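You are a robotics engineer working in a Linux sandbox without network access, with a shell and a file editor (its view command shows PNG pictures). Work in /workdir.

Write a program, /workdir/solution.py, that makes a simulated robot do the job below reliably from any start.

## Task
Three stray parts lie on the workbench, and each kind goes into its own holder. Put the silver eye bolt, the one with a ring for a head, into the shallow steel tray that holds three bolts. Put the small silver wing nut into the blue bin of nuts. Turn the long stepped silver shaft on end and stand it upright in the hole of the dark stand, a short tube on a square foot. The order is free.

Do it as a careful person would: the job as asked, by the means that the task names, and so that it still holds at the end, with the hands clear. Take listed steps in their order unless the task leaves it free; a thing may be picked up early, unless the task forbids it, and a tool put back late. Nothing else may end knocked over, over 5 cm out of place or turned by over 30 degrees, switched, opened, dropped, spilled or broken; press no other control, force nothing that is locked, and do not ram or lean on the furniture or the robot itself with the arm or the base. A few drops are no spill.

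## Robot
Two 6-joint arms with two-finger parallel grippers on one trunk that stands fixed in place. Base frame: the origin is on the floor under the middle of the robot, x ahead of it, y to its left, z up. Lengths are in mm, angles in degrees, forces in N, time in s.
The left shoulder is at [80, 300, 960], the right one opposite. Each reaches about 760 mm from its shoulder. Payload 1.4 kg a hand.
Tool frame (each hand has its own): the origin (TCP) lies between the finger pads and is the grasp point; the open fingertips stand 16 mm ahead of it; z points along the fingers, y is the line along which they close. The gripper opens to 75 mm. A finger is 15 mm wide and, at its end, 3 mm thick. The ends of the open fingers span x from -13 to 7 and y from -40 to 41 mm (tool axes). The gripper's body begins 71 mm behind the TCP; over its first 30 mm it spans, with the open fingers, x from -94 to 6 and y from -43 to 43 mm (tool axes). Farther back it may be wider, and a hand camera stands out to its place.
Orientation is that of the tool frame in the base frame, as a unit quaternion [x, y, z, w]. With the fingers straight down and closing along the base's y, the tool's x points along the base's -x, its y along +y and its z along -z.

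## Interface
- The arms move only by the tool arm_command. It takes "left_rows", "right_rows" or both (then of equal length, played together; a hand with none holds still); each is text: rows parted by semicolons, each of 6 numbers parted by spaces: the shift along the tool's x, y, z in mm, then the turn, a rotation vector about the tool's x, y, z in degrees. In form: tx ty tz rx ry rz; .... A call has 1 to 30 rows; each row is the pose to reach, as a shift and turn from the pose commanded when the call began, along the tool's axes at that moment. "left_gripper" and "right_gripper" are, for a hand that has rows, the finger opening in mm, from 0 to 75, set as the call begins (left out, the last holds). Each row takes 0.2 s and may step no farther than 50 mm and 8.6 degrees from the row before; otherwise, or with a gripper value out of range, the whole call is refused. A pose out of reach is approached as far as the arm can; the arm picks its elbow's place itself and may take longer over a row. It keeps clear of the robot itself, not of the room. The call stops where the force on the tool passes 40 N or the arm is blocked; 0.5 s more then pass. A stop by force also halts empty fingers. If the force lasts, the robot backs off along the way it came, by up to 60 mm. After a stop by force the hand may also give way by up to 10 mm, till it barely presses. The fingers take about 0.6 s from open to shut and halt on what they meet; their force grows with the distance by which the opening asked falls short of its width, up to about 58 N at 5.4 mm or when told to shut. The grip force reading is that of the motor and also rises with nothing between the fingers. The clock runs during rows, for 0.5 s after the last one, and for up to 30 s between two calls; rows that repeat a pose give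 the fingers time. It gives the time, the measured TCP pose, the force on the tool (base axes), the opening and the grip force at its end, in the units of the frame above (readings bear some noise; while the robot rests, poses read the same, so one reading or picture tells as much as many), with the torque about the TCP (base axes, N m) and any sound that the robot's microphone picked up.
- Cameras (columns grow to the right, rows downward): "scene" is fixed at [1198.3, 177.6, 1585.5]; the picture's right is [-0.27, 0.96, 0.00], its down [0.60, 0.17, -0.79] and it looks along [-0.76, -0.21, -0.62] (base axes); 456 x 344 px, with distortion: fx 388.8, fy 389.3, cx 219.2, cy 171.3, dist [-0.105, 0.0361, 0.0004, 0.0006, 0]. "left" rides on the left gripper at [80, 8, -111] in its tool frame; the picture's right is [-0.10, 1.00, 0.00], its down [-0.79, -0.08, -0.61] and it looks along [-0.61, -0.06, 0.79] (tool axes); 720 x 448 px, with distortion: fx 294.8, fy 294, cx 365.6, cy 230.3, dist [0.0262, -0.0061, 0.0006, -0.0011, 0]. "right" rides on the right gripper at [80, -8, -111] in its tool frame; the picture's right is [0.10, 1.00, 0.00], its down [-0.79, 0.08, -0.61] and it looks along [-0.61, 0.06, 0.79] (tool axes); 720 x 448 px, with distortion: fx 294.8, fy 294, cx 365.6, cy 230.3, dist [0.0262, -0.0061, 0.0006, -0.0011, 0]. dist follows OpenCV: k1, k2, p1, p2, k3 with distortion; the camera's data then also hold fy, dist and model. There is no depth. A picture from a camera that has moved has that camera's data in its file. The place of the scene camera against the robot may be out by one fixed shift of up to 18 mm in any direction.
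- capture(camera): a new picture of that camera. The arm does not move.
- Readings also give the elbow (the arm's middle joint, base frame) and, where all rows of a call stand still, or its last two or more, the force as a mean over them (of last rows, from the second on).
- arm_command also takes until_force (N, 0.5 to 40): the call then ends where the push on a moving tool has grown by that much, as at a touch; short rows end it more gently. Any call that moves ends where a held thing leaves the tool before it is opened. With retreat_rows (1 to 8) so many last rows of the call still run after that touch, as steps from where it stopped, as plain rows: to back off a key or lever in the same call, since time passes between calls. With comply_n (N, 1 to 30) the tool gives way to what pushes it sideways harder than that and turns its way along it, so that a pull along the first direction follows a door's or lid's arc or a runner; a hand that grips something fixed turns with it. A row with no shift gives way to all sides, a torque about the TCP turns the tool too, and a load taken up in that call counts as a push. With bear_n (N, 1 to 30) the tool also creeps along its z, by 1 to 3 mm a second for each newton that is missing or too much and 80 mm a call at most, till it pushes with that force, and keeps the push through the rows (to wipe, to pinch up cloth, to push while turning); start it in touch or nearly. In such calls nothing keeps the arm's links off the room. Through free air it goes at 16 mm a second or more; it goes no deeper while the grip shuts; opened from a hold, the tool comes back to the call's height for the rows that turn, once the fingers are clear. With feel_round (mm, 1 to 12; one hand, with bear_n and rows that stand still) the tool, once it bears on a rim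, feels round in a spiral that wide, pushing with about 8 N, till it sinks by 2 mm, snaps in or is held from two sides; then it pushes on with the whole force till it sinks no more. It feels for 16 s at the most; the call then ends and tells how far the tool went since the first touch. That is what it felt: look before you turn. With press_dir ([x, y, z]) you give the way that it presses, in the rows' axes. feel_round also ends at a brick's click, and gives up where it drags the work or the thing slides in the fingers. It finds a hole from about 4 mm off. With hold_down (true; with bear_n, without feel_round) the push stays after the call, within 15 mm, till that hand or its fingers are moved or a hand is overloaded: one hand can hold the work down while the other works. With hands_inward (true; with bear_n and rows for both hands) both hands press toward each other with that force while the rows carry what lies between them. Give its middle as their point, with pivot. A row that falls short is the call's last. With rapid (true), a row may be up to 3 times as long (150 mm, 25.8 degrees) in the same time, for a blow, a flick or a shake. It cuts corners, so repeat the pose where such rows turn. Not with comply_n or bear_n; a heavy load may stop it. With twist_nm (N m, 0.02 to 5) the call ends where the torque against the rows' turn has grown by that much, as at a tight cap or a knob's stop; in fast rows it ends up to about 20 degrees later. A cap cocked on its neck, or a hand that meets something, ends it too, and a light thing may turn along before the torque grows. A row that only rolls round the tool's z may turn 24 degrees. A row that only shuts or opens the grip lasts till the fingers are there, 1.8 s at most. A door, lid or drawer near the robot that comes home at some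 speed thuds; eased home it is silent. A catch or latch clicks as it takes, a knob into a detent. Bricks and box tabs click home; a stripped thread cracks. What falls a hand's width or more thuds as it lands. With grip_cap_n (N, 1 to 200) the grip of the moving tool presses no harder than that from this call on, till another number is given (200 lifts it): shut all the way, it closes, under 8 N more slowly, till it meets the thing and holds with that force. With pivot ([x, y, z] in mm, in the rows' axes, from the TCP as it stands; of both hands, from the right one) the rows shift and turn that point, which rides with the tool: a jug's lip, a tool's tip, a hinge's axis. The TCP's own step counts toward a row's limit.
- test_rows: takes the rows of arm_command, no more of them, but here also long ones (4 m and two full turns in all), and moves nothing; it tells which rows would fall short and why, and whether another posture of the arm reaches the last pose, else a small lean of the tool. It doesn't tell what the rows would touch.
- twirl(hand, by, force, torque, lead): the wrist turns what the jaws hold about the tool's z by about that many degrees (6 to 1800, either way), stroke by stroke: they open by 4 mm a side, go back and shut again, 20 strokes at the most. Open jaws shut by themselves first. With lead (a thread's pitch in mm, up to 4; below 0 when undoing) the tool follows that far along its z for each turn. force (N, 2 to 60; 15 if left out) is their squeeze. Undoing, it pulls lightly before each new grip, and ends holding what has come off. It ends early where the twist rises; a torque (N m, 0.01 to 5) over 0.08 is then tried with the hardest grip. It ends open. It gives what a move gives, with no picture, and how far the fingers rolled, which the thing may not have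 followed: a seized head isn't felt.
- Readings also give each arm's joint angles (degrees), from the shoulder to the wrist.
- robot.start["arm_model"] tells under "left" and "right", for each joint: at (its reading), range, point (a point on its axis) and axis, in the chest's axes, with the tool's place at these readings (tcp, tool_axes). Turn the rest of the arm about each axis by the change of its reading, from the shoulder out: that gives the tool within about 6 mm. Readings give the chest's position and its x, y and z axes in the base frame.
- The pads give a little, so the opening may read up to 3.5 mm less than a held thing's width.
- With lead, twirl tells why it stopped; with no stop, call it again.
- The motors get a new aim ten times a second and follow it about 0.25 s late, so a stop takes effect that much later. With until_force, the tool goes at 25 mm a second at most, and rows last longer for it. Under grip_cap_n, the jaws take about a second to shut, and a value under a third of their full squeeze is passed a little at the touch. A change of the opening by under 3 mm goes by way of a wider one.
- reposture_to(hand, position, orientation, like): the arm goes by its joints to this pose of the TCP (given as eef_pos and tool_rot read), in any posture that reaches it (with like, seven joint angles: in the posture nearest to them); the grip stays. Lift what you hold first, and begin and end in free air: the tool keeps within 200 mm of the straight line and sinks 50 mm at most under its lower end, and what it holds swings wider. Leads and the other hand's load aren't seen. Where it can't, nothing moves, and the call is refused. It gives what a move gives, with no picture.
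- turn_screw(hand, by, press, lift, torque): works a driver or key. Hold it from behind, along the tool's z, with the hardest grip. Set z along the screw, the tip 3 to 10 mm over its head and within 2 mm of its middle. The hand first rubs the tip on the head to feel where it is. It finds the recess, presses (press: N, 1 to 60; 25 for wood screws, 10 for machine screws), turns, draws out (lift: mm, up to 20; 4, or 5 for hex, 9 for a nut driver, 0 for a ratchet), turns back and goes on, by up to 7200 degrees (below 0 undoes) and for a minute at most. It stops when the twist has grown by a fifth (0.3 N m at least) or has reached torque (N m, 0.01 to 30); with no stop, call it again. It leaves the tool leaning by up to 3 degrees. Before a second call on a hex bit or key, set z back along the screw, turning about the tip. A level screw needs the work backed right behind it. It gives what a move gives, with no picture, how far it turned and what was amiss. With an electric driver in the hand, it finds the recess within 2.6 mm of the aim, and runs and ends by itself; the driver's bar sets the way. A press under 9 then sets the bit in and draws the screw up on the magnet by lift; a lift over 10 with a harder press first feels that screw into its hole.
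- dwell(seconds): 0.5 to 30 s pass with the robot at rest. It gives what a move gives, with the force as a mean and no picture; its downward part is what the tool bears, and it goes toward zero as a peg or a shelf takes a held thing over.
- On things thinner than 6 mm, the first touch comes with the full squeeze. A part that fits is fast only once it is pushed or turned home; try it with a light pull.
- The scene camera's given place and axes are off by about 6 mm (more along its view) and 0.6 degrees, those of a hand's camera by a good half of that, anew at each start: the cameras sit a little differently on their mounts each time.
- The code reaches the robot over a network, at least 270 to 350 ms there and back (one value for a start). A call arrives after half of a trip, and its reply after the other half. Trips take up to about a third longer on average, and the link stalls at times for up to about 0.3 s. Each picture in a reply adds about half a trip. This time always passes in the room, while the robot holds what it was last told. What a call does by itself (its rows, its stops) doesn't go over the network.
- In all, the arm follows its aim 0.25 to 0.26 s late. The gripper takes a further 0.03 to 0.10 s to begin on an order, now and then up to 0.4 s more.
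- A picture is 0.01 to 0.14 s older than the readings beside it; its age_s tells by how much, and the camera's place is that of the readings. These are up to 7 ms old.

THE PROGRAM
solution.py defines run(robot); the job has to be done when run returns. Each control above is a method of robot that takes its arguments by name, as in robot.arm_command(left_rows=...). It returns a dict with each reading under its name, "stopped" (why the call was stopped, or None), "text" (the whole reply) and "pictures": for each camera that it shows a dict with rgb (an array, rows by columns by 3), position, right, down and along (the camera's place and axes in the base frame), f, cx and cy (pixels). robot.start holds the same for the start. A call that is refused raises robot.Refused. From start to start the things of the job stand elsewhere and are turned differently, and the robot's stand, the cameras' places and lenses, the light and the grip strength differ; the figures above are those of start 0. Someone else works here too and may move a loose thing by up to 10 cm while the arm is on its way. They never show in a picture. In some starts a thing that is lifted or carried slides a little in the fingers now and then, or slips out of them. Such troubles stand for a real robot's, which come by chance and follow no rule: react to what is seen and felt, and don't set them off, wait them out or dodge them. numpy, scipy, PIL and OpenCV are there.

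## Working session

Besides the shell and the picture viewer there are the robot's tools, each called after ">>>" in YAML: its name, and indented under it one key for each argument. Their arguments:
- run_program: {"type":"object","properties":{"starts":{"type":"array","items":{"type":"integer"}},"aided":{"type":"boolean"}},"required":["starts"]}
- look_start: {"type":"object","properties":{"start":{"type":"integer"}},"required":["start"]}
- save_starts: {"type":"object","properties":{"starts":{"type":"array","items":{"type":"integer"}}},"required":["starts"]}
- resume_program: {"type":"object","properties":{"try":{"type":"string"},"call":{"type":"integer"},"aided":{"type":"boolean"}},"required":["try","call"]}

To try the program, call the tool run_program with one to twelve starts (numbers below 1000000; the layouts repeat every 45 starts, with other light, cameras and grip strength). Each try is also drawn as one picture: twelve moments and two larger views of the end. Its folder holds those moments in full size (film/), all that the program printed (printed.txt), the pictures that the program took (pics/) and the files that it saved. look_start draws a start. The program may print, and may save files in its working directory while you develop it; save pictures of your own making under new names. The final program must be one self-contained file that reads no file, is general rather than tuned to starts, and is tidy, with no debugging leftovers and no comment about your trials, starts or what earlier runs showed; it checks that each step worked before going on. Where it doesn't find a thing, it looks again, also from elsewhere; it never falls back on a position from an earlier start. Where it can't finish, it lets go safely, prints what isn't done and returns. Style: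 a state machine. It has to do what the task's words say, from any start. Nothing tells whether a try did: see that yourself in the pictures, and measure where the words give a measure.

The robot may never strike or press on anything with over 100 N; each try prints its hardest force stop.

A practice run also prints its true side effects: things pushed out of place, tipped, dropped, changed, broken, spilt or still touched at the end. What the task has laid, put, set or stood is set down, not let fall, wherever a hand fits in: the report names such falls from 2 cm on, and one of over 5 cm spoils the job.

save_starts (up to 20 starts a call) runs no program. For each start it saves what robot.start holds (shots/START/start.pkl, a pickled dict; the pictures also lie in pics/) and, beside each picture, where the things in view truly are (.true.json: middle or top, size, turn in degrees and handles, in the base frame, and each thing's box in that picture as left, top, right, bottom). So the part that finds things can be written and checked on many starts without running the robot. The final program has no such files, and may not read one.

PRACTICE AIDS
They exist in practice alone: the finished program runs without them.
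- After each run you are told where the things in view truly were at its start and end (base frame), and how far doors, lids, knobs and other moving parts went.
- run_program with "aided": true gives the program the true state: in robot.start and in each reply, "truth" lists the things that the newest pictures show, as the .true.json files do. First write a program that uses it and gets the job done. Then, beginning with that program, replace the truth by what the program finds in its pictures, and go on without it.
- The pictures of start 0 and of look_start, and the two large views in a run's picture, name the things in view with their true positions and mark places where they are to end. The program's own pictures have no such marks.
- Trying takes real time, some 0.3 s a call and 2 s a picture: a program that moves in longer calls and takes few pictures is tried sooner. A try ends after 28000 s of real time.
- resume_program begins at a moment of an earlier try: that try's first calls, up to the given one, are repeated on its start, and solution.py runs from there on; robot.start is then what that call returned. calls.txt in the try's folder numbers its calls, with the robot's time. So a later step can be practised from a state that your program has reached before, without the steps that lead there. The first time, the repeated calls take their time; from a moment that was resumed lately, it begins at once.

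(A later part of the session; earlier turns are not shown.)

```bash
cd /workdir; sed -n 292,330p src/70_job.py; cat src/65_world.py
```

```text
        verdict = self.world.in_place(name, view)
        if verdict is None:
            view = self.inspect(self.world.things[name])
            verdict = self.world.confirm(name, view)
            self.travel(self.hand, self.way_to_grip()[0][-1], OPEN)
        if verdict is False:
            self.relocate(name, self.world.things[name].centre, [view])
            return self.plan
        return self.grasp

    def grasp(self):
        """Goes down on the thing and shuts the fingers; their width tells whether they hold it."""
        hand, move = self.hand, self.move
        self.way, held = self.way_to_grip()
        self.source, self.spot = self.world.things[move.name].pose, self.world.things[move.name].centre
        self.after_stop = self.look_for
        hand.follow([hand.arm.true_joints(self.way[-1])], opening=move.pinch.opening)
        if self.descend(hand, self.way) < 5:
            if move.at_full_reach:
                hand.move(self.way[0], 5)
                hand.settle(0.8, 5)
                log("shallow", hand.miss())
            hand.fingers(0, move.pinch.force)
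            hand.held = held
            log("width", hand.width)
            if self.holds():
                del self.world.things[move.name]
                self.place = move.choice[REST] if move.to_holder else None
                self.target = None if move.to_holder else slide(self.source, move.choice[REST])
                return self.drag if held.shape in (SHAFT, BIN) and not move.to_holder else self.lift
            self.release(move.pinch.opening)
        hand.move(self.way)
        return self.look_for

    def drag(self):
        """Slides the shaft or the bin over the bench to its better place."""
        hand = self.hand
        self.drawn |= hand.held.shape is BIN
        hand.bear(hand.held.shape.weight / 3)
# ---------------------------------------------------------------- what is where

SHAPES = {"bin": [BIN], "stand": [STAND], "tray": [TRAY],
          "shaft": [SHAFT], "eye bolt": [BOLT], "wing nut": [NUT, TOPPLED_NUT]}
NEARBY = 220


def apart(first, second):
    """How far two fits of a thing differ, in mm; a turn counts by what it shifts halfway to the thing's end."""
    turned = abs((first.pose.yaw - second.pose.yaw + 45) % 90 - 45)
    return length(first.centre - second.centre) + 0.5 * first.shape.reach * np.radians(turned)


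class World:
    """Takes the pictures and keeps track of the things in them."""

    def __init__(self, robot, hands):
        self.robot, self.hands = robot, hands
        picture = robot.start["pictures"]["scene"]
        scene = View(picture, camera_frame(picture), robot_balls=[hand.balls for hand in hands])
        self.calibration = Calibration([hand.arm for hand in hands], scene)
        self.things, self.inside = {}, {"tray": [], "bin": []}
        self.lost, self.found_in = {}, {}
        self.views, self.bench = [], None

    def look(self, hand=None, calibrate=True):
        """A new picture from a hand or else from the scene camera."""
        name = hand.side if hand else "scene"
        picture = self.robot.capture(camera=name)["pictures"][name]
        balls = [each.balls for each in self.hands]
        if hand:
            view = View(picture, hand.tool @ hand.arm.seat(), hand.arm, hand.q, balls)
            if calibrate:
                self.calibration.add(view, hand.width > OPEN - 1)
        else:
            view = View(picture, self.calibration.scene.camera, robot_balls=balls)
        self.views.append(view)
        for old in self.views:
            if not old.tied:
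                old.camera = old.arm.true_tool(old.q) @ old.arm.seat() if old.arm else self.calibration.scene.camera
        return view

    def keep(self, name, thing):
        """Notes a thing's place, and the scene camera's last picture to compare later ones with."""
        self.things[name] = thing
        self.found_in[name] = [view for view in self.views if view.arm is None][-1]
        self.lost.pop(name, None)

    def lose(self, name):
        """Forgets a thing's place, but not how high it reaches."""
        middles, radii = self.things.pop(name, Thing(SHAPES[name][0], on_bench(0, 0, 0))).balls
        self.lost[name] = (middles[:, 2] + radii).max()

    def others(self, name):
        return [thing for key, thing in self.things.items() if key != name]

    def obstacles(self, without=None, moved=None):
        """All things with what lies in them, one left out by name or one at another place."""
        things = {**self.things, **({moved.shape.name: moved} if moved else {})}
        inside = [thing.at(things[box].pose) for box in self.inside if box in things for thing in self.inside[box]]
        return [thing for name, thing in things.items() if name != without] + inside

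    def search(self, name, views, around=None):
        """Looks for a thing in these views, around a place or all over the bench; True if it is found."""
        area = SEARCHED if around is None else np.repeat(around[:2], 2) + (-NEARBY, NEARBY, -NEARBY, NEARBY)
        thing = find(SHAPES[name], views, self.others(name), area, self.bench)
        log("search", name, thing)
        if thing is not None:
            self.keep(name, thing)
        return thing is not None

    def refit(self, name, *more):
        thing = self.things[name]
        views = sorted({*thing.views, *more}, key=lambda view: length(view.camera.origin - thing.centre))
        self.things[name] = fit(thing, views[:5], self.others(name), (1, 2))

    def confirm(self, name, view):
        """Whether a hand's view shows a thing at its known place; None if it does not show that place."""
        if contour(self.things[name], view, self.others(name))[2] < 0.4:
            return None
        self.refit(name)
        known = self.things[name]
        fits = [fit(known, [view], self.others(name), stages) for stages in ((0, 1, 2), (1, 2))]
        seen = max(fits, key=lambda thing: thing.match)
        log("confirm", name, known, seen, apart(known, seen))
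        if seen.match < 0.8 * known.shape.least_match or apart(known, seen) > 6:
            return False
        self.refit(name, view)
        return True

    def unmoved(self, name, view):
        """Whether the scene camera shows a holder just as it did when that was found; None if it is hidden."""
        before, now = (fit(self.things[name], [each], self.others(name)) for each in (self.found_in[name], view))
        log("unmoved", name, before, now, apart(before, now))
        return now.match > 0.6 * before.match and apart(before, now) < 8 if before.views and now.views else None

    def in_place(self, name, view):
        """Whether a thing is where it was, by a hand's view or, for a holder, the scene camera; None if hidden."""
        verdict = self.unmoved(name, self.look()) if name in HOLDERS.values() else None
        return self.confirm(name, view) if verdict is None else verdict

    def lies_in(self, name, box, views, spot):
        """Whether the views show a part in a box, apart from what lay there before.

        The farther it is from the spot where it was let go, the better it has to show.
        """
        seen = fit(self.things[box], views, self.others(box), (1, 2))
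        before = [thing.at(seen.pose) for thing in self.inside[box]]
        found = [thing for shape in SHAPES[name] for thing in scan(shape, seen, views, 5, before)]
        log("lies in", spot, *found[:4])
        return any(thing.match > np.interp(length((thing.centre - spot)[:2]), (15, 50), (0.2, 0.27)) for thing in found)

    def list_contents(self, name):
        box = self.things[name]
        self.inside[name] = [thing.at(box.pose.inverse()) for thing in contents(box, box.views)]
```

```bash
cd /workdir; cat > dev/lg <<'E'
#!/bin/bash
# lg RUN : compact log
sed -E 's/, .grip_cap_n.: 200.0//; s/ \{\}//; s/ cpu 0\.[0-9]//; s/arm_c //; s/ F \[[^]]*\]//; s/ t [0-9.]+//; s/repos l n 1/p/; s/\[ +/[/g; s/ +/ /g; s/(left|right)_gripper/g/' /workdir/runs/$1/calls.log | grep -v "^> route" | cut -c1-${W:-170}
E
W=120 dev/st 032_start43 | tail -n +36 | head -170
```

```text
> direct left [0. 187. 49.2 0. 0. -10.6 17.9 -83.8 46.5 28. 42.2] 24.14
> shift right 0.82 left [0. 176.8 47.3 0. 0. -84.4 -25.4 15.4] 3.95
> width 11.40
> STATE set_aside wing nut
> STATE let_lie wing nut
> lies <593.4 37.4 867 y-172 m0.25 v3>
> STATE plan wing nut
> direct right [0. 174.9 42.8 0. 0. -2.6 55.7 -1.7 21.7 2.4 9.9] 2.47
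> width 11.60
> STATE carry wing nut
> drop 10.20
> STATE check_box wing nut
> lies in [564.5 -103.2 881.2] <559.5 -106.6 871 y168 m0.31 v1> <610.4 -167.7 871 y-179 m0.22 v1> <578.7 -168.3 871 y180
> STATE plan shaft
> direct left None inf
> shift left 0.18 left [70.4 0.6 35. 6.1 0. -15.2 -77.2 3.8] 4.40
> width 25.00
> STATE drag shaft
> STATE let_lie shaft
> lies <568.5 105.4 876 y-85 m0.31 v3>
> STATE plan shaft
> direct left [0.2 180.2 -4.8 -8. 5.5 170.2 0.8 -7.8] 1.11
> width 32.60
> STATE raise_shaft shaft
> stand [169.7 0.6 -5.7] 0.19
> STATE sight shaft
> held 0.14/31 0.14/11 0.26/-7 0.26/-7 0.27/-7 0.11/-36 0.11/-36 0.12/-38 0.08/-62 0.14/31 0.14/11 0.26/-7 0.26/-7 0.27/
> hanging 0.27 [-3.8 1.8 -7.1 0. 0.7 0. ]
> stand [169.4 -9. 1.1] 0.53
> over [0.5 0.3 0.3 0.1 -0.2 0. ] 0.24 [-0.4 1.2 -0.4 0.7 0.1 0. ]
> foot [-1.4 1.8 47.4]
> over [-0. 0.1 2.3 -0.4 -0.2 0. ] 0.26 [-0.5 0. 2. 0.3 -0.5 0. ]
> foot [-0. 1.1 47.6]
> STATE insert shaft
> enter [2.3 -1.1 37.5]
> tremble [6.1 -2.8 37.1]
> over [0.4 -0. 0.1 -0.2 -0.6 0.1] 0.25 [-1. -1.9 0.4 0.4 -0.1 0. ]
> foot [-2.4 -0.9 48.3]
> over [-0.2 -0.4 -2.4 0.3 0.6 -0. ] 0.27 [-0.1 -1.1 -0.8 -0.4 0.1 -0. ]
> foot [1. -1.8 49.6]
> over [-0.2 0.1 -1.2 0.5 0.4 0.1] 0.24 [-1.5 1.3 -0. -0.2 0.4 -0. ]
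> foot [-1.4 -0. 49.4]
> over [-0.3 -0.1 -1.9 0.2 0.3 -0.1] 0.26 [0.2 1.2 0.9 -0.3 -0.2 -0. ]
> foot [1.3 0.5 50.8]
> STATE insert shaft
> enter [0.7 0. 37.8]
> tremble [5.3 1.5 38. ]
> over [0.1 0.2 2.8 -0.3 -0.6 0.1] 0.27 [1.6 -1. 1.9 0. -0.3 0. ]
> foot [1. -0.7 47. ]
> over [0.2 -0.4 -1.1 0.2 0.1 -0. ] 0.26 [-0.2 -1.6 -3.7 -0. 0.6 -0. ]
> foot [-1.4 -1.5 45.6]
> over [-0.2 0.2 -0.8 0.5 0. -0.1] 0.28 [-1.3 -1.3 0.1 0.2 -0.1 0. ]
> foot [-0.9 -2. 48.9]
> over [0.5 0. -1.9 0.3 0.1 -0.1] 0.25 [0.6 1.6 0.1 -0.1 -0.1 -0. ]
> foot [0.5 0.9 50. ]
> STATE insert shaft
> enter [-1.9 1.4 40. ]
> tremble [-0.8 2.4 37.7]
> over [0.2 -0.2 -0.7 0.3 0.4 0. ] 0.28 [0. 1. -0. 0.3 -0.2 0. ]
> foot [0.9 1.3 48.7]
> over [0.8 0.3 0.2 0.1 0.5 0.2] 0.28 [0.5 0.5 0.8 -0.1 -0. -0. ]
> foot [0.5 -0. 48.5]
> STATE insert shaft
> enter [-0.2 -1.3 38.3]
> tremble [1.3 -0.2 37.2]
> over [0.3 0.2 -2.1 -0.1 0.4 -0.1] 0.28 [-0.4 -0.1 -2.1 -0.3 0.5 -0. ]
> foot [-0.8 -0.5 48.2]
> STATE insert shaft
> enter [-1.3 -1.9 34.9]
> tremble [0.2 -0.3 36. ]
> over [0.1 0.1 1.3 -0. 0.1 0. ] 0.26 [-0.3 -0.1 3.6 0.2 -0.3 0. ]
> foot [0.3 0.3 50.2]
> STATE insert shaft
> enter [-1.2 -1.6 39.2]
> tremble [0.9 -3.8 39.6]
> STATE put_back shaft
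> STATE set_aside shaft
> STATE let_lie shaft
> lies <568.9 107.9 876 y-84 m0.32 v3>
> STATE plan shaft
> direct left [1.2 179.5 -5.3 -11.1 2.1 171.1 -6.9 -3.2] 1.44
> width 32.80
> STATE raise_shaft shaft
> stand [171.5 0.7 -4.2] 0.24
> STATE sight shaft
> held 0.14/28 0.26/-8 0.26/-8 0.26/-8 0.27/-8 0.13/-37 0.13/-43 0.13/-43 0.12/-67 0.14/27 0.26/-8 0.26/-8 0.26/-8 0.26/
> hanging 0.27 [-4. -1.4 -8.2 0.1 0.7 0. ]
> stand [172.1 -7.5 1.2] 0.57
> over [-0.6 0.2 4.6 -0.3 -0.8 0.1] 0.23 [-3. -0.1 3.1 0.1 0. 0. ]
> foot [-3.9 0.3 46.4]
> over [-0.2 0.7 3.7 0.1 0.2 -0. ] 0.25 [-0.4 -0.4 -0.5 0.3 -0.2 0. ]
> foot [0.5 -0.8 43.8]
> STATE insert shaft
> enter [1.2 -0.5 37.1]
> tremble [7.8 -2.3 38.2]
> over [0.5 0.7 3.7 -0.1 -0.8 0. ] 0.22 [0.9 6.7 -1. -0.5 -0.1 -0. ]
> foot [-0.8 5.4 43.2]
> over [0. 0.5 -4.8 0.2 1.1 -0.2] 0.24 [0.8 2.8 -2.2 -0.4 0.3 -0. ]
> foot [2.1 1.3 50.7]
> over [-0.1 -0.4 -0.3 0. 0.6 -0.1] 0.22 [-2.3 -8.5 0.8 0.6 0.4 0. ]
> foot [-1.8 -7.1 49.2]
> over [-0.2 -0.1 2.4 -0.2 -0.5 0.1] 0.26 [-0.6 -2.6 1.2 0.1 -0.3 0. ]
> foot [-0.7 -1.9 46.7]
> STATE insert shaft
> enter [-0.7 0.7 37.7]
> tremble [2. 4. 38.7]
> over [0.6 1.5 0.1 -0. -0.3 0. ] 0.28 [2.3 3.5 1.5 0.3 -0.4 0. ]
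> foot [1.9 2.5 49.3]
> over [-0.3 -0.1 0.4 -0. -0.1 0. ] 0.26 [-0.4 -1.3 -2. 0.1 0.4 0. ]
> foot [-0.8 -1.1 45.7]
> over [0.1 -0.3 -1.7 0. 0. -0. ] 0.22 [-0.2 2.9 0.5 0.2 -0.5 0. ]
> foot [0.7 3.6 50.1]
> over [0.1 -0.2 -1.1 0.3 0.8 0. ] 0.23 [-0.9 -2.6 0.1 -0. 0.5 -0. ]
> foot [-0.3 -2.9 49.3]
> STATE insert shaft
> enter [1.8 -2.8 37. ]
> tremble [3. -2.3 37. ]
> over [0.2 -0.3 -2.2 0. -0.3 -0.1] 0.24 [0. 1.7 -0.4 0.3 -0.1 0. ]
> foot [-0.5 2.4 49.9]
> over [0.4 -0.2 -1.3 -0.3 -0.2 -0.1] 0.22 [-0.1 -0.2 0.7 0.4 -0. 0. ]
> foot [-0.8 1.2 50. ]
> over [0.1 -0.1 -2.2 0. -0. 0.2] 0.22 [0.5 1. -1.4 0.3 0. 0. ]
> foot [0.3 1.5 48.9]
> over [-0.5 -0.1 1.8 -0.2 0.1 0.1] 0.24 [-0.4 -2.6 -0.3 -0.5 -0.1 -0. ]
> foot [0.4 -2.9 45.8]
> STATE insert shaft
> enter [1.2 -2.8 36.3]
> tremble [1. -1.9 37. ]
> over [-0.8 -0.9 0.6 -0.1 -0.3 -0.1] 0.26 [-0.2 -1.8 1.4 -0.7 -0. -0. ]
> foot [0.2 -1.8 48.8]
> over [-0.1 0.6 -1.5 0.3 0.1 -0.1] 0.25 [1. 0.3 -0.9 -0. 0.2 -0. ]
> foot [0.9 -0.9 48.7]
> over [0.5 0.3 -0.1 -0. -0.1 0.1] 0.22 [0.7 6.2 -1. 0.1 -0.1 0. ]
> foot [0.2 6.1 47. ]
> over [-0. 0.4 0.3 0. 0.3 0.2] 0.23 [-2.1 -4.8 1.8 0.2 -0.1 0. ]
> foot [-1.4 -4.9 49.6]
> STATE insert shaft
> enter [1.2 -3.3 38. ]
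> tremble [1.7 -2.7 37.7]
> over [-0.2 -0. 2. -0.1 -0.4 -0.2] 0.24 [-0.5 -1.9 0.7 -0.1 0.1 -0. ]
> foot [-1.1 -1.9 46.7]
> over [-0.1 0.5 -0.4 0. -0.3 -0.1] 0.24 [0.2 -0.4 -1.3 -0.5 0.2 -0. ]
> foot [-0.7 -1.8 47.2]
> over [-0.1 0.5 5.3 -0.3 -0.6 0.4] 0.23 [0.2 -0.6 2. 0.1 -0. 0. ]
> foot [-0.7 -0.3 44.6]
> STATE insert shaft
> enter [-1.3 0.7 40.6]
> tremble [-4.5 0.6 40.3]
> STATE put_back shaft
> STATE set_aside shaft
> STATE let_lie shaft
> CAP
```

```bash
cd /workdir; W=190 dev/lg 032_start43 | awk '/STATE raise_shaft/{f=1} f' | head -110
```

```text
> STATE raise_shaft shaft
> stand [169.7 0.6 -5.7] 0.19
#203 l n 4 pos [563.0, 106.7, 999.7] w 32.6 54.2 |shaft 565 108 994 y-17 t94
#204 p pos [561.5, 108.7, 1015.2] w 32.6 54.1 |shaft 563 109 1010 y-17 t94
#205 p pos [570.0, 104.5, 1021.3] w 32.6 54.2 |shaft 571 105 1017 y-14 t94
#206 p pos [578.8, 100.7, 1030.6] w 32.6 54.2 |shaft 581 101 1026 y-12 t92
#207 p pos [590.1, 98.0, 1038.8] w 32.6 54.2 |shaft 592 97 1035 y-10 t90
#208 p pos [599.7, 93.5, 1042.7] w 32.6 53.7 |shaft 601 94 1039 y-9 t87
#209 p pos [610.8, 90.9, 1045.4] w 32.6 54.3 |shaft 612 91 1041 y-8 t84
#210 p pos [623.1, 87.6, 1047.3] w 32.6 54.3 |shaft 625 88 1043 y-8 t80
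#211 p pos [631.1, 86.2, 1052.0] w 32.6 54.4 |shaft 632 86 1048 y-7 t76
#212 p pos [641.1, 83.0, 1059.6] w 32.6 54.4 |shaft 642 82 1056 y-7 t72
#213 p pos [653.3, 80.6, 1063.4] w 32.6 54.4 |shaft 655 80 1059 y-7 t67
#214 p pos [662.0, 79.9, 1068.0] w 32.6 53.9 |shaft 663 79 1064 y-7 t62
#215 p pos [672.8, 77.7, 1075.5] w 32.6 53.7 |shaft 674 77 1071 y-7 t56
#216 p pos [681.9, 76.1, 1082.6] w 32.6 53.9 |shaft 683 75 1078 y-7 t51
#217 p pos [689.7, 76.3, 1087.2] w 32.6 54.4 |shaft 690 75 1084 y-7 t45
#218 p pos [699.1, 76.2, 1092.1] w 32.6 53.3 |shaft 699 73 1088 y-8 t39
#219 p pos [708.1, 75.6, 1106.4] w 32.6 54.1 |shaft 709 73 1102 y-8 t33
#220 p pos [717.4, 75.6, 1114.8] w 32.6 53.5 |shaft 718 73 1111 y-8 t27
#221 p pos [724.1, 76.4, 1125.9] w 32.6 54.2 |shaft 725 74 1122 y-8 t21
#222 p pos [732.1, 77.4, 1127.3] w 32.6 54.3 |shaft 732 75 1124 y-8 t15
#223 p pos [738.3, 78.7, 1145.2] w 32.6 54.2 |shaft 739 76 1141 y-9 t11
#224 p pos [742.0, 79.4, 1156.3] w 32.6 53.7 |shaft 742 76 1152 y-9 t8
#225 p pos [748.2, 81.0, 1164.6] w 32.6 54.0 |shaft 748 77 1161 y-10 t9
#226 p pos [750.6, 79.4, 1156.8] w 32.6 53.7 |shaft 751 76 1153 y-10 t9
#227 p pos [757.2, 76.1, 1132.2] w 32.6 54.1 |shaft 757 73 1128 y-10 t7
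#228 p pos [761.1, 75.0, 1114.5] w 32.6 54.4 |shaft 761 72 1110 y-10 t6
#229 p pos [764.8, 73.5, 1095.2] w 32.6 53.7 |shaft 765 70 1091 y-10 t4
#230 p pos [767.3, 72.5, 1080.0] w 32.6 53.7 |shaft 767 69 1077 y-10 t3
#231 p pos [770.4, 71.8, 1060.1] w 32.6 54.0 |shaft 770 69 1055 y-10 t1
#232 p pos [770.3, 71.3, 1050.9] w 32.6 53.6 |shaft 770 68 1046 y-10 t1
#233 p pos [771.1, 72.2, 1040.2] w 32.6 53.8 |shaft 771 68 1035 y-10 t1
#234 p pos [770.9, 70.4, 1026.7] w 32.6 53.9 |shaft 771 68 1022 y-10 t1
> STATE sight shaft
> peek right [719.6 -43.8 1058.4] 1.67
#235 r n 21 {'g': 75.0} pos [719.4, -45.9, 1065.0] w 74.5 0.0 |shaft 771 68 1021 y-10 t1
#236 capture right
> peek right [627.6 -1.2 1067.6] 3.31
#237 r n 30 {'g': 75.0} cpu 3.2 pos [624.6, -1.3, 1110.4] w 74.5 0.1 |shaft 771 67 1019 y-11 t1
#238 r n 6 {'g': 75.0} pos [627.4, -4.0, 1082.9] w 74.5 0.1
#239 capture right
> confirm stand <775.4 65.9 860 y14 m0.46 v5> <774.9 65.8 860 y15 m0.40 v1> 0.68
#240 capture scene cpu 2.7 |shaft 771 67 1018 y-11 t1
> held 0.14/31 0.14/11 0.26/-7 0.26/-7 0.27/-7 0.11/-36 0.11/-36 0.12/-38 0.08/-62 0.14/31 0.14/11 0.26/-7 0.26/-7 0.27/-7 0.11/-36 0.11/-36 0.12/-38 0.07/-58
> hanging 0.27 [-3.8 1.8 -7.1 0. 0.7 0. ]
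> stand [169.4 -9. 1.1] 0.53
> STATE align shaft
#241 p pos [772.6, 69.1, 1020.7] w 32.8 53.4 |shaft 773 67 1016 y-11 t1
#242 p pos [772.7, 69.1, 1020.2] w 32.8 53.9
#243 p pos [773.0, 68.1, 1018.9] w 32.8 53.6 |shaft 773 65 1014 y-11 t1
#244 r n 4 pos [627.3, -4.4, 1081.6] w 74.5 0.1 |shaft 773 65 1013 y-11 t1
#245 capture right
#246 r n 30 pos [706.9, -47.9, 1125.3] w 74.5 0.2
#247 r n 3 pos [718.0, -44.9, 1074.5] w 74.5 0.1 |shaft 773 65 1012 y-11 t1
#248 capture right
#249 capture scene
> over [0.5 0.3 0.3 0.1 -0.2 0. ] 0.24 [-0.4 1.2 -0.4 0.7 0.1 0. ]
> foot [-1.4 1.8 47.4]
#250 p pos [773.3, 67.5, 1017.1] w 32.8 53.6
#251 p pos [773.9, 67.4, 1017.1] w 32.8 53.0 |shaft 774 65 1012 y-11 t1
#252 p pos [773.9, 67.2, 1017.2] w 32.8 53.9
#253 r n 4 pos [718.2, -45.1, 1074.0] w 74.5 0.0
#254 capture right
#255 r n 30 pos [621.8, -8.5, 1118.9] w 74.5 0.1 |shaft 774 64 1012 y-11 t1
#256 r n 3 pos [627.0, -5.5, 1089.6] w 74.5 0.0
#257 capture right
#258 capture scene
> over [-0. 0.1 2.3 -0.4 -0.2 0. ] 0.26 [-0.5 0. 2. 0.3 -0.5 0. ]
> foot [-0. 1.1 47.6]
> STATE insert shaft
#259 r n 20 {'g': 75.0} cpu 1.0 pos [382.4, -331.2, 1075.9] w 74.5 0.0
#260 p pos [774.7, 66.3, 1013.2] w 32.8 53.6 |shaft 774 64 1009 y-11 t1
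#261 p pos [775.3, 66.5, 1010.1] w 32.8 53.7 |shaft 775 63 1005 y-11 t1
#262 p pos [776.1, 66.0, 1011.3] w 32.8 54.0 |shaft 776 63 1006 y-11 t2
#263 p pos [776.2, 65.9, 1007.1] w 32.8 53.8 |shaft 776 63 1003 y-11 t1
> enter [2.3 -1.1 37.5]
#264 p pos [780.5, 68.4, 1006.8] w 32.8 53.3 |shaft 779 62 1003 y-11 t3
#265 p pos [777.4, 63.6, 1007.9] w 32.8 53.8 |shaft 778 62 1003 y-11 t2
#266 p pos [779.3, 67.8, 1007.4] w 32.8 53.8
#267 p pos [777.6, 64.0, 1007.8] w 32.8 53.8
#268 p pos [778.9, 66.4, 1006.4] w 32.8 53.8
#269 p pos [778.5, 65.4, 1006.7] w 32.8 53.5 |shaft 778 62 1003 y-11 t3
> tremble [6.1 -2.8 37.1]
#270 p pos [778.2, 65.2, 1008.2] w 32.8 53.2 |shaft 778 62 1003 y-11 t2
#271 p pos [778.3, 65.1, 1007.7] w 32.8 53.3
#272 p pos [778.5, 65.2, 1008.0] w 32.8 53.7
#273 p pos [777.9, 65.1, 1008.4] w 32.8 54.2 |shaft 777 62 1003 y-11 t1
#274 p pos [777.2, 65.5, 1008.9] w 32.8 53.9
#275 p pos [776.2, 66.3, 1010.2] w 32.8 53.3 |shaft 776 63 1003 y-11 t0
#276 p pos [774.7, 67.2, 1014.5] w 32.8 53.7 |shaft 774 63 1008 y-11 t1
> STATE align shaft
#277 p pos [774.1, 67.1, 1017.0] w 32.8 53.6 |shaft 774 63 1011 y-11 t1
#278 p pos [773.6, 67.9, 1016.8] w 32.8 53.7 |shaft 773 63 1010 y-11 t0
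#279 p pos [773.5, 66.8, 1017.2] w 32.8 53.5 |shaft 773 63 1011 y-11 t0
#280 p pos [774.0, 67.4, 1017.5] w 32.8 53.9
#281 r n 20 pos [625.4, -5.6, 1092.3] w 74.5 0.0 |shaft 773 63 1012 y-11 t0
#282 capture right
#283 r n 30 pos [706.4, -46.9, 1123.5] w 74.5 0.1 |shaft 773 63 1013 y-11 t1
#284 r n 3 pos [717.5, -44.8, 1071.8] w 74.5 0.0
#285 capture right
#286 capture scene
> over [0.4 -0. 0.1 -0.2 -0.6 0.1] 0.25 [-1. -1.9 0.4 0.4 -0.1 0. ]
> foot [-2.4 -0.9 48.3]
#287 p pos [774.6, 68.7, 1020.5] w 32.8 53.6 |shaft 773 63 1014 y-11 t1
#288 p pos [775.1, 68.4, 1021.5] w 32.8 53.8 |shaft 774 63 1016 y-11 t1
#289 p pos [775.6, 68.8, 1021.4] w 32.8 54.4 |shaft 775 63 1016 y-11 t2
#290 p pos [775.5, 69.3, 1019.7] w 32.8 53.2 |shaft 775 63 1014 y-12 t2
#291 p pos [775.6, 69.3, 1019.6] w 32.8 54.0
#292 p pos [775.7, 69.7, 1019.6] w 32.8 53.9 |shaft 775 64 1014 y-11 t2
```

```bash
cd /workdir; cat dev/tail.py; cat dev/data.py | head -80; cat src/20_arm.py | sed -n 1,166p | grep -n "def \|^class \|^[A-Z_, ]* =" ; cat src/60_motion.py
```

```text
import sys, os, io, pickle, traceback; sys.path.insert(0,'/workdir/dev')
from proxy import Proxy
CONFIG={}; exec(open('/workdir/dev/config.py').read(),CONFIG)
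def show(a):
    if isinstance(a,Thing): return f"<{a.centre[0]:.1f} {a.centre[1]:.1f} {a.centre[2]:.0f} y{a.pose.yaw:.0f} m{a.match:.2f} v{len(a.views)}>"
    if isinstance(a,(float,np.floating)): return f"{a:.2f}"
    return a
def named():
    G=globals(); d={k:v for k,v in G.items() if isinstance(v,(Shape,Pinch)) or (isinstance(v,type) and v.__module__==Job.__module__)}
    d.update({'P:'+k:v for k,v in PINCHES.items()}); d['PROXY']=PROXY; return d
def checkpoint(job,state):
    ids={id(v):k for k,v in named().items()}; os.makedirs('ck',exist_ok=True)
    big={id(getattr(v,a)):a for v in job.world.views+job.world.calibration.views for a in ('rgb','depth','wood')}
    class P(pickle.Pickler):
        def persistent_id(s,o):
            if id(o) in big:
                f=os.path.abspath(f'ck/a{id(o)}.npz')
                if not os.path.exists(f): np.savez_compressed(f,o)
                return f
            return ids.get(id(o))
    with open(f'ck/{PROXY.count():03d}_{state}.pkl','wb') as f: P(f).dump((job,state))
def restore(path):
    d=named()
    class U(pickle.Unpickler):
        def persistent_load(s,k): return np.load(k)['arr_0'] if k.startswith('/') else d[k]
    return U(open(path,'rb')).load()
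def log(*a):
    PROXY.note('>',*map(show,a))
    if a[0]=='STATE':
        if PROXY.count()>CONFIG.get('CAP',420): PROXY.note('> CAP'); raise KeyboardInterrupt
        if a[1]==CONFIG.get('STOP') and PROXY.count()>PROXY.base: raise KeyboardInterrupt
        if a[1] not in('survey','rise'): checkpoint(JOB,a[1])
    if 'hook' in CONFIG: CONFIG['hook'](globals(),*a)
def run(robot):
    global PROXY,JOB
    PROXY=Proxy(robot)
    try:
        if CONFIG.get('RESUME'):
            PROXY.base=int(os.path.basename(CONFIG['RESUME'])[:3]); JOB,state=restore(CONFIG['RESUME']); JOB.rise=getattr(JOB,CONFIG.get('STATE') or state)
            for h in JOB.hands: h.reply=robot.start
        else:
            JOB=Job(PROXY)
            if CONFIG.get('ORDER'): JOB.waiting=list(CONFIG['ORDER'])
        if 'before' in CONFIG: CONFIG['before'](globals())
        JOB.run()
    except KeyboardInterrupt: pass
    except Exception: PROXY.note(traceback.format_exc()); raise
    finally: PROXY.save()
import sys,pickle,json,os,glob,time; sys.path.insert(0,'/workdir/dev')
from core import *
np.set_printoptions(precision=1,suppress=True,linewidth=200)
NAMES={'eye bolt':'bolt','wing nut':'nut','layshaft':'shaft','bolt tray':'tray','parts bin':'bin','shaft stand':'stand'}
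def truth(n,all=False):
    out={}; rest=[]
    for f in sorted(glob.glob(f'/workdir/shots/{n%45}/pics/*.true.json')):
        for t in json.load(open(f))['things']:
            if t['name'] in NAMES: out[NAMES[t['name']]]=(*t['centre'][:2],t['yaw'])
            else: rest.append(t)
    if 'shaft' in out: out['shaft']=(out['shaft'][0],out['shaft'][1],-90)
    return (out,rest) if all else out
def survey(run,upto=None,verbose=False):
    L=pickle.load(open(f'/workdir/runs/{run}/log.pkl','rb')); st=L[0][2]
    arms={s:Arm(st,s) for s in SIDES}; pic=st['pictures']['scene']; cal=Calibration(arms.values(),View(pic,camera_frame(pic))); last=st; views=[cal.scene]
    for n,k,r in L[1:upto]:
        if n!='capture':
            if 'left_eef_pos' in r: last=r
            continue
        c=k['camera']
        if c=='scene': views.append(View(r['pictures'][c],cal.scene.camera)); continue
        a=arms[c]; q=a.joints(a.read(last)); v=View(r['pictures'][c],a.true_tool(q)@a.seat(),a,q); t=time.time(); cal.add(v,last[c+'_gripper_width']>74); views.append(v)
        if verbose: print(c,v.tied,round(time.time()-t,1))
    for v in views:
        if v.arm is None: v.camera=cal.scene.camera
        elif not v.tied: v.camera=v.arm.true_tool(v.q)@v.arm.seat()
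    return cal,views
def cached(run):
    f=f'/tmp/cache_{run}.pkl'
    if not os.path.exists(f):
        cal,views=survey(run); pickle.dump([(v.arm.side if v.arm else 'scene',dict(rgb=v.rgb,f=v.focal[0],fy=v.focal[1],cx=v.middle[0],cy=v.middle[1],dist=v.lens),v.camera.origin.copy(),v.camera.axes.copy(),v.tied,v.arm,v.q) for v in views],open(f,'wb'))
    out=[]
    for s,p,o,a,t,arm,q in pickle.load(open(f,'rb')):
        v=View(p,Frame(o,a),arm,q,[arm.balls(Frame(o,a)@arm.seat().inverse(),75)] if arm else []); v.tied=t; v.name=s; out.append(v)
    return out
def crop(v,point,mm,px=200,img=None,marks=()):
    """upright, look-at crop"""
    z=np.array(point)-v.camera.origin; d=length(z); z=z/d; x=np.cross(z,UP); x/=length(x); y=np.cross(z,x)
    g=(np.arange(px)-px/2+.5)*mm/px; P=point+g[None,:,None]*x+g[:,None,None]*y
    im=cv2.remap(v.rgb if img is None else img,v.project(P).astype(np.float32),None,cv2.INTER_CUBIC); im=np.ascontiguousarray(im[...,::-1])
    for pts,col in marks:
        r=np.reshape(pts,(-1,3))-v.camera.origin; u=np.c_[r@x,r@y]/(r@z)[:,None]*d*px/mm+px/2
        for a,b in u: cv2.circle(im,(int(a),int(b)),1 if px>250 else 0,col,-1)
    return im
def sees(v,p):
    u=v.project(np.array(p,float)); return 5<u[0]<v.size[0]-5 and 5<u[1]<(v.size[1]-5 if v.arm is None else 300)
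def grid(ims,cols,out='/tmp/m.png'):
    ims=list(ims)
    while len(ims)%cols: ims.append(ims[0]*0)
    cv2.imwrite(out,np.vstack([np.hstack(ims[i:i+cols]) for i in range(0,len(ims),cols)]))
SH=dict(bin=BIN,stand=STAND,tray=TRAY,shaft=SHAFT,bolt=BOLT,nut=NUT)
def found(n): return {k:Thing(s,Frame(*p)) for (k,s),p in zip(SH.items(),pickle.load(open('/tmp/found.pkl','rb'))[n])}
def world(n):
    tr,rest=truth(n,True); T={SH[k].name:Thing(SH[k],on_bench(*tr[k])) for k in SH if k in tr}
    t=T['tray'].pose.origin; T['shaft']=Thing(SHAFT,on_bench(t[0]-91,t[1]-20,-90))
    C=[Thing(FLANGE_BOLT,on_bench(t[0]+a,t[1]+b,0,2)) for a,b in((-19,-27),(-9,0),(1,27))]
    rng=np.random.default_rng(n)
    C+=[Thing(HEX_NUT,T['bin'].pose@Frame((x+rng.uniform(-6,6),y+rng.uniform(-6,6),4))) for x,y in [(a,b) for a in(-45,0,45) for b in(-80,-45,-10)]+[(-45,25)]]
    st=pickle.load(open(f'/workdir/shots/{n}/start.pkl','rb'))
    return T,C,{s:Arm(st,s) for s in SIDES}
def ck(run,pat='*_choose',idx=0):
    import core
    f=sorted(glob.glob(f'/workdir/runs/{run}/ck/{pat}.pkl'))[idx]; d=dict(vars(core)); d.update({'P:'+k:v for k,v in PINCHES.items()}); d['PROXY']=None
    class U(pickle.Unpickler):
        def persistent_load(s,k): return np.load(k)['arr_0'] if k.startswith('/') else d[k]
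    j=U(open(f,'rb')).load()[0]
    if not hasattr(j.world.bench,'edge'):
        k=U(open(sorted(glob.glob(f'/workdir/runs/{run}/ck/*_choose.pkl'))[0],'rb')).load()[0]
        j.world.bench=Bench(k.world.views[:9],k.world.things.values())
    return j
def sh(a): return 'None' if a is None else f"<{a.centre[0]:.1f} {a.centre[1]:.1f} y{a.pose.yaw:.0f} m{a.match:.2f} v{len(a.views)}>"
3:OPEN = 75.0
4:LIGHT_FORCE, FULL_FORCE = 12.0, 200.0
5:FINGER_DEPTHS = (1.5, 7, 14, 23, 34, 46, 60, 72)
8:def hand_balls():
23:def travel_between(first, second):
28:def with_elbow(q, elbow):
33:class Arm:
40:    USUAL = np.r_[0, -0.6, -0.25, 0, 0, 0, 0.6, 0.25, 0.2, 0, 0, -0.7, np.zeros(6)]
41:    SPREAD = np.r_[0.5, 0.5, 0.5, 3, 2, 2.5, 0.25, 0.2, 0.15, 2.5, 2.5, 2, 3.5, 3.5, 3.5, 0.3, 0.3, 0.3]
42:    LEVER, DAMPING = 240, 11
43:    HAND = hand_balls()
45:    def __init__(self, start, side):
66:    def read(self, reply):
69:    def chain(self, q):
78:    def tool(self, q):
82:    def joints(self, tool):
98:    def jacobian(self, q):
108:    def offsets(q, errors):
115:    def bend(self, q, errors):
123:    def true_tool(self, q, errors=None):
126:    def reach_for(self, tool):
142:    def true_joints(self, tool):
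145:    def seat(self, errors=None):
148:    def slack(self, tool):
155:    def balls(self, tool, opening, held=None):
# ---------------------------------------------------------------- moving

class Stopped(Exception):
    """A move was refused or ended early."""


class Hand:
    """Drives one soft arm along joint paths, leading it by what a load pulls it down."""

    STIFFNESS = np.radians([80, 80, 80, 10, 10, 10]) * 1000
    FRICTION = np.array([0.25, 0.7, -0.5, -0.45, -0.35, 0.33])
    MOST_SAG, LEAST_ELBOW = 65, 6

    def __init__(self, robot, side):
        self.robot, self.side = robot, side
        self.arm = Arm(robot.start, side)
        self.reply = robot.start
        self.command = self.arm.read(self.reply)
        self.goal = self.q
        self.trim = np.zeros(6)
        self.held, self.weight = None, 0.0

    @property
    def q(self):
        return self.arm.joints(self.arm.read(self.reply))

    @property
    def tool(self):
        return self.arm.true_tool(self.q)

    @property
    def width(self):
        return self.reply[self.side + "_gripper_width"]

    @property
    def balls(self):
        return self.arm.balls(self.tool, self.width)

    def sag(self, q):
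        """Degrees by which each joint gives way to the load."""
        if not self.weight:
            return 0.0
        load = Frame(self.held.centre)
        moved = self.arm.tool(q[..., None, :] + 0.01 * np.eye(6)) @ load
        drop = (self.arm.tool(q) @ load).origin[..., 2:] - moved.origin[..., 2]
        return self.weight * drop / np.radians(0.01) / self.STIFFNESS

    def within_limits(self, q):
        q = with_elbow(q, np.maximum(q[..., 2:3], self.LEAST_ELBOW))
        return np.clip(q, self.arm.limits[:, 0] + 0.5, self.arm.limits[:, 1] - 0.5)

    def play(self, aims, opening=None, force=FULL_FORCE):
        """Aims at joint vectors in turn: as rows, or one by one where the load's sag would count as a block."""
        aims = self.within_limits(aims)
        poses = self.arm.tool(aims)
        sags = length(self.arm.tool(aims + self.sag(aims)).origin - poses.origin)
        count = np.argmax(np.r_[sags > self.MOST_SAG, True])
        for first in range(0, count, 30):
            self.send_rows(poses[first:min(first + 30, count)], opening, force)
        for pose in poses[count:]:
            if length(self.command.change_to(pose)) > 0.01:
                self.send_pose(pose)

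    def send_rows(self, poses, opening, force):
        rows = self.command.inverse() @ poses
        text = "; ".join(" ".join(f"{value:.3f}" for value in row) for row in np.c_[rows.origin, spin_of(rows.axes)])
        grip = {} if opening is None else {self.side + "_gripper": float(opening), "grip_cap_n": force}
        self.send(self.robot.arm_command, poses[-1], **{self.side + "_rows": text}, **grip)
        if "out of reach" in self.reply["text"]:
            self.send_pose(poses[-1])

    def send_pose(self, pose):
        self.send(self.robot.reposture_to, pose, hand=self.side, position=pose.origin.tolist(),
                  orientation=Rotation.from_matrix(pose.axes).as_quat().tolist(),
                  like=list(self.reply[self.side + "_joint angles"]))

    def send(self, control, command, **arguments):
        try:
            self.reply = control(**arguments)
        except self.robot.Refused as refusal:
            raise Stopped(refusal) from refusal
        self.command = command
        if self.reply["stopped"]:
            raise Stopped(self.reply["stopped"])

    def spaced(self, corners, step):
        """Joint vectors along straight joint moves through the corners, one for each row."""
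        rows = []
        for first, second in zip(corners, corners[1:]):
            tools = self.arm.tool(np.linspace(first, second, 9))
            change = tools[:-1].change_to(tools[1:])
            count = 8 * max(length(change[:, :3]).max() / step, length(change[:, 3:]).max() / min(7, step / 3))
            rows.extend(np.linspace(first, second, int(count) + 2)[1:])
        return np.array(rows)

    def aim(self, q):
        return q + self.trim - self.sag(q)

    def follow(self, path, step=35, opening=None):
        """Moves through joint vectors, about step mm a row."""
        aims = self.spaced([self.arm.joints(self.command), *self.aim(self.spaced([self.goal, *path], step))], step + 5)
        self.goal = path[-1]
        self.play(np.vstack([aims, aims[-1]]), opening)

    def move(self, tools, step=15):
        """Moves through one or more true tool poses."""
        self.follow(self.arm.true_joints(tools).reshape(-1, 6), step)

    def miss(self):
        """Shift and turn from the tool's pose to its goal."""
        return self.arm.tool(self.q).change_to(self.arm.tool(self.goal))

    def steady(self):
        """Waits a moment while the tool reads far above its goal."""
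        for _ in range(3):
            if self.miss()[2] > -20:
                break
            self.fingers(None)

    def correct(self, gain=0.8, share=(1, 1, 1, 0.5, 0.5, 0.5)):
        """Aims further beyond the goal by what the tool misses it."""
        miss = np.clip(self.miss() * share, -20, 20)
        self.trim += gain * (self.arm.joints(self.arm.tool(self.q).nudged(miss)) - self.q)

    def settle(self, tolerance=1.2, tries=4):
        for _ in range(tries):
            if length(self.miss() * (1, 1, 0.4, 0.7, 0.7, 0.7)) < tolerance:
                break
            self.correct()
            self.play(np.tile(self.aim(self.goal), (2, 1)))

    def tremble(self):
        """A dying tremor about the aim, which frees the joints from their friction."""
        self.play(self.aim(self.goal) + np.outer((2.2, -1.9, 1.5, -1.1, 0.6, 0, 0), self.FRICTION))

    def fingers(self, opening, force=FULL_FORCE):
        self.play(np.tile(self.arm.joints(self.command), (5, 1)), opening, force)

    def bear(self, weight):
        """Takes up a load's weight or gives it off, without leaving the place."""
        self.weight = weight
        self.follow([self.goal], 20)

    def relax(self):
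        """Makes the present pose the goal, so that the arm presses on nothing."""
        self.trim = np.zeros(6)
        self.goal = self.q
        self.follow([self.goal])

    def resume(self):
        """Takes up the present pose anew after a stop, which leaves the robot's own aim unknown."""
        self.trim, self.goal = np.zeros(6), self.q
        self.send_pose(self.arm.tool(self.within_limits(self.aim(self.goal))))
```

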